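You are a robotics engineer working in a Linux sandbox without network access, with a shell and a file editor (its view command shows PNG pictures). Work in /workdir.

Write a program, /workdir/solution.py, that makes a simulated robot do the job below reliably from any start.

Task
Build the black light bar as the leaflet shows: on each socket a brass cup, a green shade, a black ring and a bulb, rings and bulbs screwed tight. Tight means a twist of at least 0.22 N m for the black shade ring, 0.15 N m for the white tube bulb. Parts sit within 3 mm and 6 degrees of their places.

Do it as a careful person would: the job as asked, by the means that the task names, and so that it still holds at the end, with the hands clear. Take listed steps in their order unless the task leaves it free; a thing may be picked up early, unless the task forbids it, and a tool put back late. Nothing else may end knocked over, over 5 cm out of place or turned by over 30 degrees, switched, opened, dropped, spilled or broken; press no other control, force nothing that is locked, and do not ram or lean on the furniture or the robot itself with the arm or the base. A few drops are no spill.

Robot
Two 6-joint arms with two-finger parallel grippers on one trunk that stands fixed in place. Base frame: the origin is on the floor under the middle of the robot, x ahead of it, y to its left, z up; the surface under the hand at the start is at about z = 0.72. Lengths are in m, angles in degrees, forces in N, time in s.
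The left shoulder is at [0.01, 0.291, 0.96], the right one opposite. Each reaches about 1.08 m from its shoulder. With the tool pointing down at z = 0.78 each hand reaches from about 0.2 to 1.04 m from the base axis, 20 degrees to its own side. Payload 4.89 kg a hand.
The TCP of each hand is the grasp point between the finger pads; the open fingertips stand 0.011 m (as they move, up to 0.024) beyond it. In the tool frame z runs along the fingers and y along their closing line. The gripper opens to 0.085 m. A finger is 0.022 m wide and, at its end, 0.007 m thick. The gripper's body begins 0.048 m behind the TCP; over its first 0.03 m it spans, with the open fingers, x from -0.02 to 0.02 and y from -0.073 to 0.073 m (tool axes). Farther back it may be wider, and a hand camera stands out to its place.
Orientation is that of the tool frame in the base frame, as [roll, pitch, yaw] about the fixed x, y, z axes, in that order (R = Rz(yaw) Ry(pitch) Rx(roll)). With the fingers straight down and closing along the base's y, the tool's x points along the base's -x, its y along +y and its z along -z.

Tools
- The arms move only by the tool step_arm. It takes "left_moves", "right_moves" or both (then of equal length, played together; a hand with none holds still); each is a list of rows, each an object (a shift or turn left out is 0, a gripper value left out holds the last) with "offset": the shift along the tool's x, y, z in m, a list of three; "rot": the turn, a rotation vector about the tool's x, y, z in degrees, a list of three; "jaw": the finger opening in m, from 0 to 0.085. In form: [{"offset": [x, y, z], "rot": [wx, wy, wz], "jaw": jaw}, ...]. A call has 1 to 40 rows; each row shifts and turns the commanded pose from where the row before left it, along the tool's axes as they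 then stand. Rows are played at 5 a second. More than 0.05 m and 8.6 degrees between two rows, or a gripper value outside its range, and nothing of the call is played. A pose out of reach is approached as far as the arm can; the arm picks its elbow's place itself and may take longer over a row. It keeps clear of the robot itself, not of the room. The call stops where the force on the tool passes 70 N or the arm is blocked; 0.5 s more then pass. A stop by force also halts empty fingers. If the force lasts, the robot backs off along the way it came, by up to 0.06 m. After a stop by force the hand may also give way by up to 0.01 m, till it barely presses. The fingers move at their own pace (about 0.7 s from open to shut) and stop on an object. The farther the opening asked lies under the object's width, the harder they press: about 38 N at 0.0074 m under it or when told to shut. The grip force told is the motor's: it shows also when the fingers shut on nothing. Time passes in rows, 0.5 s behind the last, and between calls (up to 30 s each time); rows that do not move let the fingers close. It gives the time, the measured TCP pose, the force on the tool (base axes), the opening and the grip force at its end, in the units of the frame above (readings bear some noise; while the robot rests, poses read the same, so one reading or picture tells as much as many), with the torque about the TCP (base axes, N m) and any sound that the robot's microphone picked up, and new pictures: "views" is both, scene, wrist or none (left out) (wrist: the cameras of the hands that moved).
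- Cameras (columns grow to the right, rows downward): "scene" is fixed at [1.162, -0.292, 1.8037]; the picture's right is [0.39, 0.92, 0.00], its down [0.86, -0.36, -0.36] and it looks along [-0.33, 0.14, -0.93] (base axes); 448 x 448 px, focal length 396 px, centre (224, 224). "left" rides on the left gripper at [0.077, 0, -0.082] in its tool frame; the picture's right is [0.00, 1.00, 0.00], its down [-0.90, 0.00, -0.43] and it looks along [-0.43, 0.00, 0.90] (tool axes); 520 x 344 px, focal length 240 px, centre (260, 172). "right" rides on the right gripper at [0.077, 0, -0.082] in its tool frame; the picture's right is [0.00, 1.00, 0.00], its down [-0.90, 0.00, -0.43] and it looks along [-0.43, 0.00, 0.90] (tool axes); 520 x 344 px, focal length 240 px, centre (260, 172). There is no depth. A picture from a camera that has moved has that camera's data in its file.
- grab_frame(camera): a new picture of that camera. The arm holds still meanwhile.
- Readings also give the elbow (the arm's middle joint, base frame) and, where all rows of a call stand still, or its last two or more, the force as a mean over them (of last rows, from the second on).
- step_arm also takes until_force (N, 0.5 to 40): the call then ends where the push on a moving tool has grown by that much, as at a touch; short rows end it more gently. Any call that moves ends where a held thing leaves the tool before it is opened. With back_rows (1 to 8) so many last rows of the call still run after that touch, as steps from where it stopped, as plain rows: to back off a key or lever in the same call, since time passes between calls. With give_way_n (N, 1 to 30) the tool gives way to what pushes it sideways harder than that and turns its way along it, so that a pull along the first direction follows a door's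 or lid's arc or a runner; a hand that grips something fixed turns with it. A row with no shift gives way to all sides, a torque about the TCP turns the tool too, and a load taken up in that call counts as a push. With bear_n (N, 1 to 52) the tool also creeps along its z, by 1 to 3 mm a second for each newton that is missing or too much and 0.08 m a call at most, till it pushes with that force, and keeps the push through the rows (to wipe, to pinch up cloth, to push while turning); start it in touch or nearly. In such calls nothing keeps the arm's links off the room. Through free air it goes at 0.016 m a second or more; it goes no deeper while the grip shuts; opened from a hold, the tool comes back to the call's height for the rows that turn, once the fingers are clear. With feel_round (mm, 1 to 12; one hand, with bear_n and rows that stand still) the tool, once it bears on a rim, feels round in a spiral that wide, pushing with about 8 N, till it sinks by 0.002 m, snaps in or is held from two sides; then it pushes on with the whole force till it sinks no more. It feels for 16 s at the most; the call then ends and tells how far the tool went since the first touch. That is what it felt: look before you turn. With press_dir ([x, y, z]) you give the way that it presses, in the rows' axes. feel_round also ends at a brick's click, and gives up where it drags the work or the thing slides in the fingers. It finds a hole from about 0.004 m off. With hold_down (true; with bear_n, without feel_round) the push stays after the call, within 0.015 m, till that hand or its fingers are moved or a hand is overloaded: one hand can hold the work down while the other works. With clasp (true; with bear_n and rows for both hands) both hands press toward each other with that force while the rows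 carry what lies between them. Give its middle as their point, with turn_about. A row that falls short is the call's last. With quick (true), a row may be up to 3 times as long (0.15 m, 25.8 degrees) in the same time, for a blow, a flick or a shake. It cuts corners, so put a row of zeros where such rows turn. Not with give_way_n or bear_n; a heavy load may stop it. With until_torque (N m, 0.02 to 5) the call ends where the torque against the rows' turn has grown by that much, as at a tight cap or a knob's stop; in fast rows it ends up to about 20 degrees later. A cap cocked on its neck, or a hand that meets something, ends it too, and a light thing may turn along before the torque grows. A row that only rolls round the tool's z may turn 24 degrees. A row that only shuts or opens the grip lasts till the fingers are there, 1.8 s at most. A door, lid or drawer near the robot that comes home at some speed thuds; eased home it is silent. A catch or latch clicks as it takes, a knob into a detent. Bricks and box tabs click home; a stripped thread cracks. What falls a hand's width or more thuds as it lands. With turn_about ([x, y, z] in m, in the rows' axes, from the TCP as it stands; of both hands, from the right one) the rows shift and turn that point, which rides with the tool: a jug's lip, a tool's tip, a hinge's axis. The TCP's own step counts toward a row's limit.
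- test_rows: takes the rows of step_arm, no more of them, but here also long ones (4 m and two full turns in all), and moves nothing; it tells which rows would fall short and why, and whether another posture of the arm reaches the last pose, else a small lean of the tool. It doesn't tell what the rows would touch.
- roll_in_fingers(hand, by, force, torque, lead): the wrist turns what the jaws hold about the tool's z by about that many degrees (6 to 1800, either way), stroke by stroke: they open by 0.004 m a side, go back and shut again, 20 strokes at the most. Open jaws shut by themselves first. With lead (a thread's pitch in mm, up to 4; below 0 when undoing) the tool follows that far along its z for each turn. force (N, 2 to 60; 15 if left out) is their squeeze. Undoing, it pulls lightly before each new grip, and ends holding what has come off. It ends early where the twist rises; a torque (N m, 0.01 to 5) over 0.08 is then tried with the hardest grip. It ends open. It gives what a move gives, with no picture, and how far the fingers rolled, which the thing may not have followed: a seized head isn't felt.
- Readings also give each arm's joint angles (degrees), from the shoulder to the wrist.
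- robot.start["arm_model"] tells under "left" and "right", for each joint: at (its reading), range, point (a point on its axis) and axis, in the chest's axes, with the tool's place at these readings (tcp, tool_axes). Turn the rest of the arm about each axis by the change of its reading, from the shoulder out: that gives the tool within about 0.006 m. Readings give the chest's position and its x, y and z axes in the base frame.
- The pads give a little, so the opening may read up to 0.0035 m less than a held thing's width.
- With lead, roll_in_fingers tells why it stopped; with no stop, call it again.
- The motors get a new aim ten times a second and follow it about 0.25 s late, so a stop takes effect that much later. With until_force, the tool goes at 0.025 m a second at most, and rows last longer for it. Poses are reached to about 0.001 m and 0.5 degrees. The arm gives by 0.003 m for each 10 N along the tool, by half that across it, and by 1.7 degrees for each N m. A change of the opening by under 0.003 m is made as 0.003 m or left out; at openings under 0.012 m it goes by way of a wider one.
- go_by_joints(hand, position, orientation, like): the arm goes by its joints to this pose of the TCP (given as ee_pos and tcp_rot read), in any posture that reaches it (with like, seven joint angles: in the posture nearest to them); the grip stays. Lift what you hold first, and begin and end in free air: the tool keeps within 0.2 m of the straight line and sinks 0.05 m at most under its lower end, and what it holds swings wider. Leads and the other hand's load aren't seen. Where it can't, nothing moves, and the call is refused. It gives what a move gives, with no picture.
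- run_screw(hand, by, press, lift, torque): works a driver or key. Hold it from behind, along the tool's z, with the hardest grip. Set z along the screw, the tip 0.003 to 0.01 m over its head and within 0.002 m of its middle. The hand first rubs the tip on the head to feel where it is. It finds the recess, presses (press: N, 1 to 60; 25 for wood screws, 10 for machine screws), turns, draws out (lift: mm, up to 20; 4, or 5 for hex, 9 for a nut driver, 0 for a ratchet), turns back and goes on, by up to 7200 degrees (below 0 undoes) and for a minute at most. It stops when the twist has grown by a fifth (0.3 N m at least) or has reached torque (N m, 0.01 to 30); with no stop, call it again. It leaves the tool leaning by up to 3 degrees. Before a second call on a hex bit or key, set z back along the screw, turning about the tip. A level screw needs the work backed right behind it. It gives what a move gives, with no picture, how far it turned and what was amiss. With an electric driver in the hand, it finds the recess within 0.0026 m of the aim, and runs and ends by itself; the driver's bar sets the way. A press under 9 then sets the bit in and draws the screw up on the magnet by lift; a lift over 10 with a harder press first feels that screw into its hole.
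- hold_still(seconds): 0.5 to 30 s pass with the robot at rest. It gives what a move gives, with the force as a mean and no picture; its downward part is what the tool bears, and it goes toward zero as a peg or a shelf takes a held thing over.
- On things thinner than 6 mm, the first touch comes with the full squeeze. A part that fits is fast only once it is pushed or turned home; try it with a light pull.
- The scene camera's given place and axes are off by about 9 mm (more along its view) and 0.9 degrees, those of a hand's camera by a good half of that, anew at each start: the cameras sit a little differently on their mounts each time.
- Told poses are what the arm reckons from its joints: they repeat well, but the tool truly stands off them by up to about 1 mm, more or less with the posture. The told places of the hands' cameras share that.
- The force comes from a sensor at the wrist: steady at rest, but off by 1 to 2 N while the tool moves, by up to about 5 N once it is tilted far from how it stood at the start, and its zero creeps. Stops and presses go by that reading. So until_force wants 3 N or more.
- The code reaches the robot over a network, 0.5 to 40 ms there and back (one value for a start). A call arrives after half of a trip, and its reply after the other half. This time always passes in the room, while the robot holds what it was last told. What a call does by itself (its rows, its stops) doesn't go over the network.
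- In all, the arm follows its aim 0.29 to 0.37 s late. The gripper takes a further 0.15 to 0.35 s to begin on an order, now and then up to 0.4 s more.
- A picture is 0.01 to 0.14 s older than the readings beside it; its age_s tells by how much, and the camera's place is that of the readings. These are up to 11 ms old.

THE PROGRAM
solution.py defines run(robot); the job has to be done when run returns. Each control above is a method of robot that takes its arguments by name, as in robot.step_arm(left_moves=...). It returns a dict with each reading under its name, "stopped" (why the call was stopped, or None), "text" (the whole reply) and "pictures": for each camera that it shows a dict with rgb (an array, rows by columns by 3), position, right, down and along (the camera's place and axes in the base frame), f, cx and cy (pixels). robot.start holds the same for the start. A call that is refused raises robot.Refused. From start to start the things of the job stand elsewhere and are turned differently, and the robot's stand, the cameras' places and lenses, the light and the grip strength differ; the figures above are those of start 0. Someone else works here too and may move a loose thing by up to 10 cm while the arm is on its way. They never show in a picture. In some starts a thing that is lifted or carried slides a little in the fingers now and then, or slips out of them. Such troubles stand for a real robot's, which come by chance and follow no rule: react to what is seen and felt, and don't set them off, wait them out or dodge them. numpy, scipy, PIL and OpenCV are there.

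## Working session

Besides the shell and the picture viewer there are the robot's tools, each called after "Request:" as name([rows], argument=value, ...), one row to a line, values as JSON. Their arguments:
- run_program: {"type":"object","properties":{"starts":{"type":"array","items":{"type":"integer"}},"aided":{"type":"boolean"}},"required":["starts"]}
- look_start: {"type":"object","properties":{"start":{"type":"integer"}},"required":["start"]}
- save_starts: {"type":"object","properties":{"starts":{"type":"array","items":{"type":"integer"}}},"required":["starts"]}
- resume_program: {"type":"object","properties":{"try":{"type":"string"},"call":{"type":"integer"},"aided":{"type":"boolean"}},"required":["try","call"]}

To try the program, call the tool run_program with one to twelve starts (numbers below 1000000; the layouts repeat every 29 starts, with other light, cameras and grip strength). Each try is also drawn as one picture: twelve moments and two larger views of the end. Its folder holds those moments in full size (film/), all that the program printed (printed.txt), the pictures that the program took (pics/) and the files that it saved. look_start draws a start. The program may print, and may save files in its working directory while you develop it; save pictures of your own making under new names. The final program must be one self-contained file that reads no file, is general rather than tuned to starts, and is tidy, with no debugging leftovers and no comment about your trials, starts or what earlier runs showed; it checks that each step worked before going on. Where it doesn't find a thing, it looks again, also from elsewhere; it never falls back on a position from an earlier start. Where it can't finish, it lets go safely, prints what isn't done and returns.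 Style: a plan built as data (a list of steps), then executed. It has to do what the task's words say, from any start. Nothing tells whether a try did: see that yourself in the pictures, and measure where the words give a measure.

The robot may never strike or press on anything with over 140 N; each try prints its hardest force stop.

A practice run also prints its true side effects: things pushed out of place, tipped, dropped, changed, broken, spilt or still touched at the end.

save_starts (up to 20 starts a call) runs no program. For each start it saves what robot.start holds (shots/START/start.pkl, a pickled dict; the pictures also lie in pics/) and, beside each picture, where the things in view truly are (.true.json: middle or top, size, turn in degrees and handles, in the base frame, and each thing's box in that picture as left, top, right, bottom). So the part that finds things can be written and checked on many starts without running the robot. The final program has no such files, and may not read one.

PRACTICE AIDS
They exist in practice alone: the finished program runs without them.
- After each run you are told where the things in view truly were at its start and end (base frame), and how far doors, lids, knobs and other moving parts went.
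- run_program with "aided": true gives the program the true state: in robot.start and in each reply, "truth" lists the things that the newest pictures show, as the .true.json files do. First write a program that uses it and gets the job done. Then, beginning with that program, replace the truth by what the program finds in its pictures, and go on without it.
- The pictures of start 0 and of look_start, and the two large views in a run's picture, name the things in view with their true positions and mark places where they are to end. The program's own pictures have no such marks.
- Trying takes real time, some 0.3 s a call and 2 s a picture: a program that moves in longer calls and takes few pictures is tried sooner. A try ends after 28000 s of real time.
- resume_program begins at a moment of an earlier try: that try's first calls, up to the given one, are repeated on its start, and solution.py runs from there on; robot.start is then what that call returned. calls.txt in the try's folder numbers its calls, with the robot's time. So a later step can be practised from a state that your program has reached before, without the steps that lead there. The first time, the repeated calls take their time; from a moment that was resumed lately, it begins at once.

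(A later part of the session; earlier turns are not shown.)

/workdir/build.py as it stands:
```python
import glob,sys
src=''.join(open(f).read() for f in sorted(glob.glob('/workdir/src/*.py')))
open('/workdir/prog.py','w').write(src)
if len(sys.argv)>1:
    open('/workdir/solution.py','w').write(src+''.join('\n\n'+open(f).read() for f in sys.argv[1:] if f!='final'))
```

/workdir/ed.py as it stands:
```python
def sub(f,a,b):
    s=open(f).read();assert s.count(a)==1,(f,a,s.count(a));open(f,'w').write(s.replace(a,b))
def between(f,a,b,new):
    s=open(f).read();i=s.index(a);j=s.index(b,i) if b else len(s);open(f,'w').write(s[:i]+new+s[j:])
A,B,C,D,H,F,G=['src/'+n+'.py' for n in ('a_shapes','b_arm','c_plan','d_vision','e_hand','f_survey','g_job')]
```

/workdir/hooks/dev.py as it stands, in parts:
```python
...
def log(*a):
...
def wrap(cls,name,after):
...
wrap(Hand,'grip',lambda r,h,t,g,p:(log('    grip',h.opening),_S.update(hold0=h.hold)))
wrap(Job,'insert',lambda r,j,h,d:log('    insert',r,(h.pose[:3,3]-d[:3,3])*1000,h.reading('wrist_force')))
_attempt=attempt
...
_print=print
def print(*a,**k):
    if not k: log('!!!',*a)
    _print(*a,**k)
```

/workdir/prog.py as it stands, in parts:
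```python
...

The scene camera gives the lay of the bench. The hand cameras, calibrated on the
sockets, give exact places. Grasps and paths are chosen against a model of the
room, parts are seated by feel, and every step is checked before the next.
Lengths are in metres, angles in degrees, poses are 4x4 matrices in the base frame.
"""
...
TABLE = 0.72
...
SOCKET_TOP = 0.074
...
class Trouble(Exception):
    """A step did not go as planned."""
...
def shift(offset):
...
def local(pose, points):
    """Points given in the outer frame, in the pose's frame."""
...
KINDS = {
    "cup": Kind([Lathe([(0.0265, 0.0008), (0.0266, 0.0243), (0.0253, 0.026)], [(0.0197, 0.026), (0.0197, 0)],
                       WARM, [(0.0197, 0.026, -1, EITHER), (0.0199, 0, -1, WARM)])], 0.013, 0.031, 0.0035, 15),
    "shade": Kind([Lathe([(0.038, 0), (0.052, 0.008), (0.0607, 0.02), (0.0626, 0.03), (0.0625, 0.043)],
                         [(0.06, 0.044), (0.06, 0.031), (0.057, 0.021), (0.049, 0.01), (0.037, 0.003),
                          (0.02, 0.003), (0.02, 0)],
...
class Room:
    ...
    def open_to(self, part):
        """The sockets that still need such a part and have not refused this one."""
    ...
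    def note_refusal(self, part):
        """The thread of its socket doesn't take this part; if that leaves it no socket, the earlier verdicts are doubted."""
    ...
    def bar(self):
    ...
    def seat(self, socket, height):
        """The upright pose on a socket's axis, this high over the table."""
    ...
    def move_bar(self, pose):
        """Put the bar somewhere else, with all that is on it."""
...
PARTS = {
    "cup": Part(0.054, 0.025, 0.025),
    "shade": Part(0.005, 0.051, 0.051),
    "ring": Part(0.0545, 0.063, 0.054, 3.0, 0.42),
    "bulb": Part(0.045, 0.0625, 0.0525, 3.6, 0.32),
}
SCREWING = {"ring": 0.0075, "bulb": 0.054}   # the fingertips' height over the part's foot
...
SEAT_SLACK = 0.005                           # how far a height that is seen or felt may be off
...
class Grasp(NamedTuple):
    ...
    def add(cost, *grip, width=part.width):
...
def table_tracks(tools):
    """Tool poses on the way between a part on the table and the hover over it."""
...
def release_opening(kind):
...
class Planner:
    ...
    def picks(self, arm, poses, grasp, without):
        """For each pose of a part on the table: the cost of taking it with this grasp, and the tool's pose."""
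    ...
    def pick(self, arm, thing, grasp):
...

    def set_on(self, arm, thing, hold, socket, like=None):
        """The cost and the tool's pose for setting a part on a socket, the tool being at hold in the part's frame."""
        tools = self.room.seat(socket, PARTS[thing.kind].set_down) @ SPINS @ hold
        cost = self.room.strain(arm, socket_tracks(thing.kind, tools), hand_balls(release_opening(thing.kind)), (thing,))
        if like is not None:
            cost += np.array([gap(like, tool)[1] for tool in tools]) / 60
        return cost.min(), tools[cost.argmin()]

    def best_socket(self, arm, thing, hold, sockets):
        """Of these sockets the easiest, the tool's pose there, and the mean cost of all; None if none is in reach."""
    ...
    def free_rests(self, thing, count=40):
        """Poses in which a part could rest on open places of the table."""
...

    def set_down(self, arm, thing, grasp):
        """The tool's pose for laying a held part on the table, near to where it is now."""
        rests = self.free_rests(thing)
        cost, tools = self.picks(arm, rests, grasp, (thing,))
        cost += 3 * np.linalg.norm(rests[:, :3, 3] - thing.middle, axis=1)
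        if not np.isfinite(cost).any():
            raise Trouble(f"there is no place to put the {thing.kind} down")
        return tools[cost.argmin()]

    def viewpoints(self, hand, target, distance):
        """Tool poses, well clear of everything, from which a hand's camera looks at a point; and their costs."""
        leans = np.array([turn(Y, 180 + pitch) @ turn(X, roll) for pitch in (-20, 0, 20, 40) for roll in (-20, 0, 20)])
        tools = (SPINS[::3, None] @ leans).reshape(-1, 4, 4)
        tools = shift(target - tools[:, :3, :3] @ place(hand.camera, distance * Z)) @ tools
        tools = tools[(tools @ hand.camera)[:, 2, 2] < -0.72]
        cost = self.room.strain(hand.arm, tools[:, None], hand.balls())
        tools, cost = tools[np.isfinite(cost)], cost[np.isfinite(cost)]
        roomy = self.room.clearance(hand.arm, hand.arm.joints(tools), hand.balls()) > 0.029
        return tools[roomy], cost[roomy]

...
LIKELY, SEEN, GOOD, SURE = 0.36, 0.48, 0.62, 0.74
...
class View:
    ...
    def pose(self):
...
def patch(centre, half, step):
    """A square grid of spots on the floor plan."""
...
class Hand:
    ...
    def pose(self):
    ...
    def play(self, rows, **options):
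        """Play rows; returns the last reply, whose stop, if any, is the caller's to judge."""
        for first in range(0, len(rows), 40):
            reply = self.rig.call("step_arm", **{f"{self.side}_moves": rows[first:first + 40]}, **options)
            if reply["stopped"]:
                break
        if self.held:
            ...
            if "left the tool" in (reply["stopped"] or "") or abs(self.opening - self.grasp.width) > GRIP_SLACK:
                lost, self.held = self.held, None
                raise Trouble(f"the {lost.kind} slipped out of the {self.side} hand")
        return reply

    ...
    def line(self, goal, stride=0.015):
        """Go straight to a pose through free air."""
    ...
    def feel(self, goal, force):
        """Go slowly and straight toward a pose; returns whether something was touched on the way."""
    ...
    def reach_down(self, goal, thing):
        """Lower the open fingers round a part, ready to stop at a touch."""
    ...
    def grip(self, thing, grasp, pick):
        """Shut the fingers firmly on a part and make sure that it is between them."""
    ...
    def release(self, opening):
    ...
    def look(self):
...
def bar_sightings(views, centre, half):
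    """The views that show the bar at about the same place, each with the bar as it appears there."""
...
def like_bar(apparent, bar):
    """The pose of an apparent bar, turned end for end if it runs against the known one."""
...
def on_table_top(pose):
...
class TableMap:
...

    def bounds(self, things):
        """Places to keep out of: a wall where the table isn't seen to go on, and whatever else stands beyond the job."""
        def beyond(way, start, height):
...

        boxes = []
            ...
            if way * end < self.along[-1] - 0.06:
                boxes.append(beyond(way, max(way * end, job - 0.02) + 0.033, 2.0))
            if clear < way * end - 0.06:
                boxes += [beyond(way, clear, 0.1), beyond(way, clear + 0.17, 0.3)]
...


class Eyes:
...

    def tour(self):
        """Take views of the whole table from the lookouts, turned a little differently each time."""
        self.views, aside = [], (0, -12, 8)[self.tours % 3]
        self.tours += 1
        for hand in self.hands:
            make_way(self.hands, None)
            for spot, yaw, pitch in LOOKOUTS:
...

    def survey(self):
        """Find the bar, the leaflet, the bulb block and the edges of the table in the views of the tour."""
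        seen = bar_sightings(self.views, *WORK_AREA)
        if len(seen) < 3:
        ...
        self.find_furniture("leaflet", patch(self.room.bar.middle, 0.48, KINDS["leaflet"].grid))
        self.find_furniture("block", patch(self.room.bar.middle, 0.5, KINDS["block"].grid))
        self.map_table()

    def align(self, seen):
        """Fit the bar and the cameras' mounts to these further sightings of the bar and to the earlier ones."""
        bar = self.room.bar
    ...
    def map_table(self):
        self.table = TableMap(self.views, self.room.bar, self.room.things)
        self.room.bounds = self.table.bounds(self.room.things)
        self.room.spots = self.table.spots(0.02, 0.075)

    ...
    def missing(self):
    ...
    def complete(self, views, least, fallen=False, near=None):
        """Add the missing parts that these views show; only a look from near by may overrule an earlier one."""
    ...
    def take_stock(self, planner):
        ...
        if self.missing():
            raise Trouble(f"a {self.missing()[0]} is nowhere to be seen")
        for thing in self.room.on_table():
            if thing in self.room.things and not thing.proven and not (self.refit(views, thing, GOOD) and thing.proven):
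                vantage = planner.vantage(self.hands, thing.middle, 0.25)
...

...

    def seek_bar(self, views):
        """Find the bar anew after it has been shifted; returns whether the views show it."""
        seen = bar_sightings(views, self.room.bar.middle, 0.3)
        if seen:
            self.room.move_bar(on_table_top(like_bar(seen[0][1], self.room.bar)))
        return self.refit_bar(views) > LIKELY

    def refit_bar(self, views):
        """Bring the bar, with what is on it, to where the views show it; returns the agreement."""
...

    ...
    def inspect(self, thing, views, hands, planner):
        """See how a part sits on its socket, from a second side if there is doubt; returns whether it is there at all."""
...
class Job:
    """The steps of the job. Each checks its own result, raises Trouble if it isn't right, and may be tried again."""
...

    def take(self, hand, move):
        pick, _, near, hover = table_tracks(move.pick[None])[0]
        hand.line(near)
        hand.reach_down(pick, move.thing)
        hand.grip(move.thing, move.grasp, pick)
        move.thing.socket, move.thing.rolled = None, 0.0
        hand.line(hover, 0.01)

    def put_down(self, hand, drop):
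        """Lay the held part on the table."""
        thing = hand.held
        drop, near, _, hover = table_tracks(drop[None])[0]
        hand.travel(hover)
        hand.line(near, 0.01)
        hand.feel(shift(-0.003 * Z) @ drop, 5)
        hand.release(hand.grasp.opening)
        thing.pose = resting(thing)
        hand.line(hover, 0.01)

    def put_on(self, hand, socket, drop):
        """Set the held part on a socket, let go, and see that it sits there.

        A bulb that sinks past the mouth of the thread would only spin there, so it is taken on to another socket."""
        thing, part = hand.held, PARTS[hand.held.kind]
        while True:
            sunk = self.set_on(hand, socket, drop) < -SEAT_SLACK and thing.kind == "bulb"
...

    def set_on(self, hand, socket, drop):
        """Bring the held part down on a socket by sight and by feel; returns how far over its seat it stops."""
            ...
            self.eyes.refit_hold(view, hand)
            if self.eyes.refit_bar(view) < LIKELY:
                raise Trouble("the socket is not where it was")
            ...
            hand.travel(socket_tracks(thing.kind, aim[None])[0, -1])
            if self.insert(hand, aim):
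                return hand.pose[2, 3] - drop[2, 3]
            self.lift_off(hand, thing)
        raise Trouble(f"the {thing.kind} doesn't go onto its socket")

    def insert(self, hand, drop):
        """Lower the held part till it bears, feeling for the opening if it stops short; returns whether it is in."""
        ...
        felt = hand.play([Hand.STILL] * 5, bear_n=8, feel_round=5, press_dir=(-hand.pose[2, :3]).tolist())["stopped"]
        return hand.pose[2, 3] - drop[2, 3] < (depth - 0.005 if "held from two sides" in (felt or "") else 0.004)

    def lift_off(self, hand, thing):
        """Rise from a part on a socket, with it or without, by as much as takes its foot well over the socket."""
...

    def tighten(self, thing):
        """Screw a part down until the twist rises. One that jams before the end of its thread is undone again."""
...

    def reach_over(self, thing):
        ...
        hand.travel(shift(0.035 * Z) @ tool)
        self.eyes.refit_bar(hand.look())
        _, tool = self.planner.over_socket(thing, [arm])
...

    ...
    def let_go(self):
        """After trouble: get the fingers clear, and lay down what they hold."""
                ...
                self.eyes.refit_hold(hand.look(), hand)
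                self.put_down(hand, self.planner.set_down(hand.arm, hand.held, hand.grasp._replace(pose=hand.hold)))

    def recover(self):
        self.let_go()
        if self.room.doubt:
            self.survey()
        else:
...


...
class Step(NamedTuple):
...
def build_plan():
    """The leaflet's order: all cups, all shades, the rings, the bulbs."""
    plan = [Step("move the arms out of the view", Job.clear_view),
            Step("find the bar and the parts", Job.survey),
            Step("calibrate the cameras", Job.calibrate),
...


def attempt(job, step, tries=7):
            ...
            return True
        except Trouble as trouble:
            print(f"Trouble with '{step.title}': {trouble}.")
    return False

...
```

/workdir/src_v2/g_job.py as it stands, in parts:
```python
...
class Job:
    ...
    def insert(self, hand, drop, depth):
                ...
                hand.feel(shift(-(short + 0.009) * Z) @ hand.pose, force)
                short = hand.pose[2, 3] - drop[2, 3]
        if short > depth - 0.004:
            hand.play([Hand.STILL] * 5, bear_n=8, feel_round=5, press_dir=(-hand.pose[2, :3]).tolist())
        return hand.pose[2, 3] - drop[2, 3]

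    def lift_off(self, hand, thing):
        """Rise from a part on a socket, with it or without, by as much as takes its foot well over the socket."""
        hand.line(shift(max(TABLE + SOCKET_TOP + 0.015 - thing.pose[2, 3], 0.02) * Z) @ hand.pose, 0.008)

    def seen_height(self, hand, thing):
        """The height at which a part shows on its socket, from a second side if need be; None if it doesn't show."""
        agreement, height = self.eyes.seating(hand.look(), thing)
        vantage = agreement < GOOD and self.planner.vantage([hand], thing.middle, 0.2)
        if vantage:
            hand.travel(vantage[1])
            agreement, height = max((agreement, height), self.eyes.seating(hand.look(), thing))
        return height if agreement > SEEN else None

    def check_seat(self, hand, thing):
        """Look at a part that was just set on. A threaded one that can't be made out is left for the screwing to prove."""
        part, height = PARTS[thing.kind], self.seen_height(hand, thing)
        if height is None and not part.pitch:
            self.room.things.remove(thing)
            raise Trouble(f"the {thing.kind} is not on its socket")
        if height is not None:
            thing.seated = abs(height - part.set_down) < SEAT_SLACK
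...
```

Request:
resume_program(try="028_start83", call=321, aided=true)

```text
start 83: the program ran to its end; ended at 1432 s after 12 calls; force stops 0; side effects: lb bulb0 is still touched; picture: runs/037_start83/film.png
truly, at the start (base frame, m): brass socket cup middle [0.644, -0.479, 0.733], turned 55.0 degrees; green enamel shade middle [0.68, -0.318, 0.742], turned 84.0 degrees; brass socket cup middle [0.727, -0.436, 0.733], turned -177.0 degrees; green enamel shade middle [0.692, -0.159, 0.742], turned 77.0 degrees; brass socket cup middle [0.955, -0.31, 0.733], turned -154.0 degrees; green enamel shade middle [0.692, 0.016, 0.742], turned 179.0 degrees; black shade ring middle [0.841, -0.563, 0.728], turned 81.0 degrees; white tube bulb middle [0.946, 0.189, 0.742], turned -2.0 degrees; black shade ring middle [0.95, -0.408, 0.728], turned 6.0 degrees; white tube bulb middle [0.96, -0.009, 0.742], turned -105.0 degrees; black shade ring middle [0.838, -0.427, 0.728], turned -150.0 degrees; white tube bulb middle [0.819, 0.268, 0.742], turned 97.0 degrees; leaflet middle [0.482, -0.205, 0.853], turned 88.0 degrees; bulb block middle [0.78, 0.14, 0.732], turned 90.0 degrees; black light bar middle [0.85, -0.16, 0.757], turned 90.0 degrees
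truly, at the end (base frame, m): brass socket cup middle [0.847, -0.161, 0.759], turned 78.0 degrees; green enamel shade middle [0.846, -0.31, 0.794], turned 86.0 degrees; brass socket cup middle [0.845, -0.31, 0.759], turned -160.0 degrees; green enamel shade middle [0.849, -0.01, 0.793], turned 114.0 degrees; green enamel shade middle [0.847, -0.16, 0.794], turned 161.0 degrees; black shade ring middle [0.849, -0.01, 0.782], turned 150.0 degrees; white tube bulb middle [0.846, -0.31, 0.836], turned 140.0 degrees; black shade ring middle [0.846, -0.31, 0.783], turned -131.0 degrees; white tube bulb middle [0.848, -0.16, 0.824], turned 117.0 degrees; black shade ring middle [0.848, -0.16, 0.783], turned 144.0 degrees; white tube bulb middle [0.849, -0.01, 0.824], turned 140.0 degrees; black light bar middle [0.848, -0.16, 0.758], turned 90.0 degrees; leaflet middle [0.482, -0.205, 0.853], turned 88.0 degrees; walnut cup peg middle [0.666, 0.41, 0.759], turned 90.0 degrees
[ 0.8391 -0.3085  0.8574] [-4.7 -1.9  8.4]
plain [ 0.8391 -0.3085  0.8574] [-4.8 -1.4  4.6] [-0.05 -0.11  0.02]
plain [ 0.8392 -0.3085  0.8575] [-3.8 -1.6  1.7] [-0.02 -0.16  0.03]
plain [ 0.8392 -0.3085  0.8575] [-4.3 -1.3 -2. ] [-0.06 -0.11  0.  ]
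plain [ 0.8396 -0.3085  0.8576] [-3.9 -1.4 -5.7] [-0.06 -0.12  0.  ]
back [ 0.8409 -0.3083  0.8585] [  1.1  -1.8 -10.9]
feel 3 True [ 0.8417 -0.3084  0.8582] [ 0.6 -2.7 -9.8] [0.17 0.14 0.08]
back [ 0.8388 -0.3085  0.8583] [ 1.2 -3.3 -9.5]
feel 4 True [ 0.8389 -0.3086  0.8589] [  0.3  -0.2 -11. ] [-0.11  0.35 -0.08]
back [ 0.8389 -0.3088  0.8586] [  0.5  -0.5 -10.8]
feel 6 True [ 0.8394 -0.308   0.8615] [  0.9  -1.1 -10.2] [ 0.    0.49 -0.04]
back [ 0.838  -0.3092  0.8588] [  1.5  -1.3 -11.1]
```

```bash
cd /workdir && cat > /tmp/e5.py <<'EOF'
from ed import *
# survey
sub(F,'''patch(self.room.bar.middle, 0.5, KINDS["block"].grid))
        self.map_table()
''','''patch(self.room.bar.middle, 0.5, KINDS["block"].grid))
        self.map_table()
        self.complete(self.views, SEEN + 0.1)
        self.map_table()
''')
sub(F,'"""Find the bar, the leaflet, the bulb block and the edges of the table in the views of the tour."""','"""Find the bar, the leaflet, the bulb block, the edges of the table and the parts in the views of the tour."""')
sub(F,'''            raise Trouble(f"a {self.missing()[0]} is nowhere to be seen")
''','''            raise Trouble(f"a {self.missing()[0]} is nowhere to be seen")
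        self.map_table()
''')
between(F,'    def seek_bar(','    def refit_bar(','''    def seek_bar(self, views):
        """Find the bar anew after it has been shifted."""
        seen = bar_sightings(views, self.room.bar.middle, 0.3)
        if len(seen) >= 3:
            self.room.move_bar(on_table_top(like_bar(seen[0][1], self.room.bar)))
            self.refit_bar(views)

''')
sub(F,'''    def bounds(self, things):
        """Places to keep out of: a wall where the table isn't seen to go on, and whatever else stands beyond the job."""''',
'''    def bounds(self, things, free):
        """Places to keep out of: a wall where the table isn't seen to go on, and whatever else stands beyond the job.

        The free points are known to lie on this side of any wall."""''')
sub(F,'''                boxes.append(beyond(way, max(way * end, job - 0.02) + 0.033, 2.0))
''','''                boxes.append(beyond(way, max(way * end, job - 0.02, *(way * local(self.pose, free)[:, 0])) + 0.033, 2.0))
''')
sub(F,'''        self.room.bounds = self.table.bounds(self.room.things)
''','''        parked = np.concatenate([centres + side * radii[:, None] * Y for centres, radii in self.room.idle.values() for side in (-1, 1)])
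        self.room.bounds = self.table.bounds(self.room.things, parked)
''')
# hand
sub(H,'''                lost, self.held = self.held, None
''','''                lost, self.held = self.held, None
                self.room.things.remove(lost)
''')
# job
sub(G,'''    def survey(self):
        self.eyes.survey()
''','''    def tour(self):
        self.eyes.tour()

    def survey(self):
        self.eyes.survey()
''')
between(G,'    def take(self, hand, move):','    def put_down(','''    def take(self, hand, move):
        thing, (pick, _, near, hover) = move.thing, table_tracks(move.pick[None])[0]
        hand.line(near)
        hand.reach_down(pick, thing)
        hand.grip(thing, move.grasp, pick)
        if thing.socket is not None and not self.draw_off(hand):
            self.leave(hand, thing.socket)
            thing.seated |= thing.kind in SCREWING
            raise Trouble(f"the {thing.kind} holds fast on its socket")
        thing.socket, thing.rolled = None, 0.0
        hand.line(hover, 0.01)

''')
between(G,'''        thing, part = hand.held, PARTS[hand.held.kind]
        while True:''','    def set_on(','''        thing = hand.held
        while self.set_on(hand, socket, drop) < -SEAT_SLACK and thing.kind == "bulb":
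            thing.refused.add(socket)
            untried = [other for other in self.room.open_to(thing) if other not in thing.refused]
            goal = self.planner.best_socket(hand.arm, thing, hand.hold, untried)
            if not goal or not self.draw_off(hand):
                break
            socket, drop, _ = goal
        self.leave(hand, socket)

''')
sub(G,'''            if self.eyes.refit_bar(view) < LIKELY:''','''            if self.eyes.refit_bar([view]) < LIKELY:''')
sub(G,'''        self.eyes.refit_bar(hand.look())''','''        self.eyes.refit_bar([hand.look()])''')
sub(G,'''            if self.insert(hand, aim):
                return hand.pose[2, 3] - drop[2, 3]
            self.lift_off(hand, thing)
''','''            if self.insert(hand, aim) or not self.draw_off(hand):
                return hand.pose[2, 3] - drop[2, 3]
''')
between(G,'''        return hand.pose[2, 3] - drop[2, 3] < (depth''','    def tighten(','''        short = hand.pose[2, 3] - drop[2, 3]
        hand.line(shift(0.003 * Z) @ hand.pose)     # this takes the push off
        return short < (depth - 0.005 if "held from two sides" in (felt or "") else 0.004)

    def clear_of_socket(self, hand, thing):
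        """The pose over the hand's present one at which a part's foot would be well over the socket."""
        return shift(max(TABLE + SOCKET_TOP + 0.015 - thing.pose[2, 3], 0.02) * Z) @ hand.pose

    def draw_off(self, hand):
        """Lift the held part off a socket with a pull that is too light to lift the bar; returns whether it comes."""
        return not hand.feel(self.clear_of_socket(hand, hand.held), 6)

    def leave(self, hand, socket):
        """Let go of the part on a socket and look at it. One that doesn't sit right stays loose, to be taken again."""
        thing, part = hand.held, PARTS[hand.held.kind]
        hand.release(release_opening(thing.kind))
        thing.pose, thing.socket = self.room.seat(socket, part.set_down), socket
        hand.line(self.clear_of_socket(hand, thing), 0.008)
        if not self.eyes.inspect(thing, [hand.look()], [hand], self.planner):
            self.room.things.remove(thing)
            raise Trouble(f"the {thing.kind} is not on its socket")
        if thing.pose[2, 3] < TABLE + part.set_down - SEAT_SLACK:
            self.room.note_refusal(thing)

''')
sub(G,'''                self.put_down(hand, self.planner.set_down(hand.arm, hand.held, hand.grasp._replace(pose=hand.hold)))
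''','''                self.put_down(hand, self.planner.set_down(hand.arm, hand.held, [hand.grasp._replace(pose=hand.hold), hand.grasp]))
''')
between(C,'    def set_down(','    def viewpoints(','''    def set_down(self, arm, thing, holds):
        """The tool's pose for laying a held part on the table near by, by the first of these holds that allows it."""
        rests = self.free_rests(thing)
        for grasp in holds:
            cost, tools = self.picks(arm, rests, grasp, (thing,))
            if np.isfinite(cost).any():
                return tools[(cost + 3 * np.linalg.norm(rests[:, :3, 3] - thing.middle, axis=1)).argmin()]
        raise Trouble(f"there is no place to put the {thing.kind} down")

''')
sub(G,'''        self.let_go()
        if self.room.doubt:''','''        self.let_go()
        self.tour()
        if self.room.doubt:''')
sub(G,'''    plan = [Step("move the arms out of the view", Job.clear_view),
''','''    plan = [Step("raise the arms", Job.clear_view),
            Step("look the table over", Job.tour),
''')
sub(G,'''        except Trouble as trouble:
            print(f"Trouble with''','''        except Exception as trouble:     # whatever it is, the hands must not be left as they are
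            print(f"Trouble with''')
sub(G,'''                except Trouble as trouble:
                    print(f"While''','''                except Exception as trouble:
                    print(f"While''')
between(A,'The scene camera gives','Lengths are in','''The hand cameras, calibrated on the sockets, show where everything is. Grasps and
paths are chosen against a model of the room, parts are seated by feel, and every
step is checked before the next.
''')
sub('hooks/dev.py','''    if not k: log('!!!',*a)
''','''    if not k: log('!!!',*a)
    if sys.exc_info()[0] not in (None,Trouble):
        import traceback;log(traceback.format_exc());_print(traceback.format_exc())
''')
sub('hooks/dev.py',"wrap(Job,'insert'","wrap(Job,'draw_off',lambda r,j,h:log('    draw_off',r))\nwrap(Job,'insert'")
EOF
python3 /tmp/e5.py; python3 build.py hooks/dev.py; grep -n "lift_off\|check_seat\|overview\|self.mount\b" src/*.py; export OMP_NUM_THREADS=1; python3 tsv.py 164; cat tplan.py | head -60
```

```text
src/d_vision.py:38:        self.mount, self.shields = mount, shields
src/d_vision.py:44:        return self.told @ self.mount.pose
src/e_hand.py:40:        self.mount = Mount(np.eye(4))
src/e_hand.py:161:        self.view = View(picture, self.mount, self.shields(self.pose))
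164 layout 19 sightings 8 bar [-0.3403 -0.4486 -0.0049] table [-0.18  0.5 ] [-0.48  0.74] [(1.13, 2.0), (-1.16, 2.0), (-0.91, 0.1), (-1.08, 0.3)] 26s
    leaflet:0.88/-1 block:0.75/1 shade:0.73/1 shade:0.68/1 shade:0.67/1 bulb:0.80/2 bulb:0.77/2 bulb:0.77/1 cup:0.83/1 cup:0.80/0 cup:0.78/1 ring:0.84/2 ring:0.80/1 ring:0.79/0 MISSING [] 0s
    table [-0.18  0.5 ] [-0.48  0.74] [(1.13, 2.0), (-1.16, 2.0), (-0.91, 0.1), (-1.08, 0.3)]
from world import *
import sys,time,random
for i in map(int,sys.argv[1:]):
    room=full_room(i);P=Planner(room);t0=time.time();out=[]
    def do(m):
        a=m.arm;h1=a.joints(table_tracks(m.pick[None])[0,-1]);room.route(a,a.PARKED,h1,hand_balls(m.grasp.opening))
        m.thing.pose=m.drop@np.linalg.inv(m.grasp.pose);m.thing.socket=m.socket
        out.append(f"{m.thing.kind[0]}{a.side[0].upper()}{m.cost:.1f}/{angle(m.pick[:3,2],-Z):.0f}"+('*' if m.socket is None else f'>{m.socket}'))
    def scr(t):
        a,tool=P.over_socket(t,room.arms);out[-1]+=f"[{a.side[0]}{angle(tool[:3,2],-Z):.0f}]";t.pose=room.seat(t.socket,PARTS[t.kind].home)
    try:
      for kind in ('cup','shade','ring'):
        for n in range(6 if kind=='shade' else 0):
            m=P.early_move()
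            if not m: break
            out.append('EARLY');do(m)
        for n in range(9):
            if not room.loose(kind): break
            m=P.next_move(kind);do(m)
            if m.socket is not None:
                m.thing.seated=True
                if kind=='ring': scr(m.thing)
    except Trouble as e: out.append('!!! '+str(e))
    print(i,f'{time.time()-t0:.0f}s',' '.join(out),flush=True)
    bulbs=room.all('bulb');p0=[b.pose for b in bulbs]
    for perm in permutations(range(3)):
        out=[];t0=time.time()
        for b,p in zip(bulbs,p0): b.pose,b.socket,b.seated,b.refused=p,None,False,set()
        try:
          for n in range(14):
            if not room.loose('bulb'): break
            m=P.next_move('bulb');do(m);t=m.thing
            while t.socket is not None:
                if perm[bulbs.index(t)]==t.socket: t.seated=True;scr(t);break
                t.refused.add(t.socket);g=P.best_socket(m.arm,t,m.grasp.pose,room.open_to(t))
                if not g: t.pose=room.seat(t.socket,.0525);out[-1]+='!';break
                t.socket=g[0];t.pose=room.seat(t.socket,.0625);out[-1]+=f'>{g[0]}'
          else: out.append('!!! loop')
        except Trouble as e: out.append('!!! '+str(e))
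        print('   ',perm,f'{time.time()-t0:.0f}s',' '.join(out),flush=True)
```

```bash
cd /workdir && mkdir -p tp && cp prog.py world.py tab.py tplan.py tp/ && cd tp && ln -sfn ../shots shots && (OMP_NUM_THREADS=1 nohup nice -n 19 python3 tplan.py $(seq 0 28) > tplan.txt 2>&1 &)
```

```text
(no output)
```

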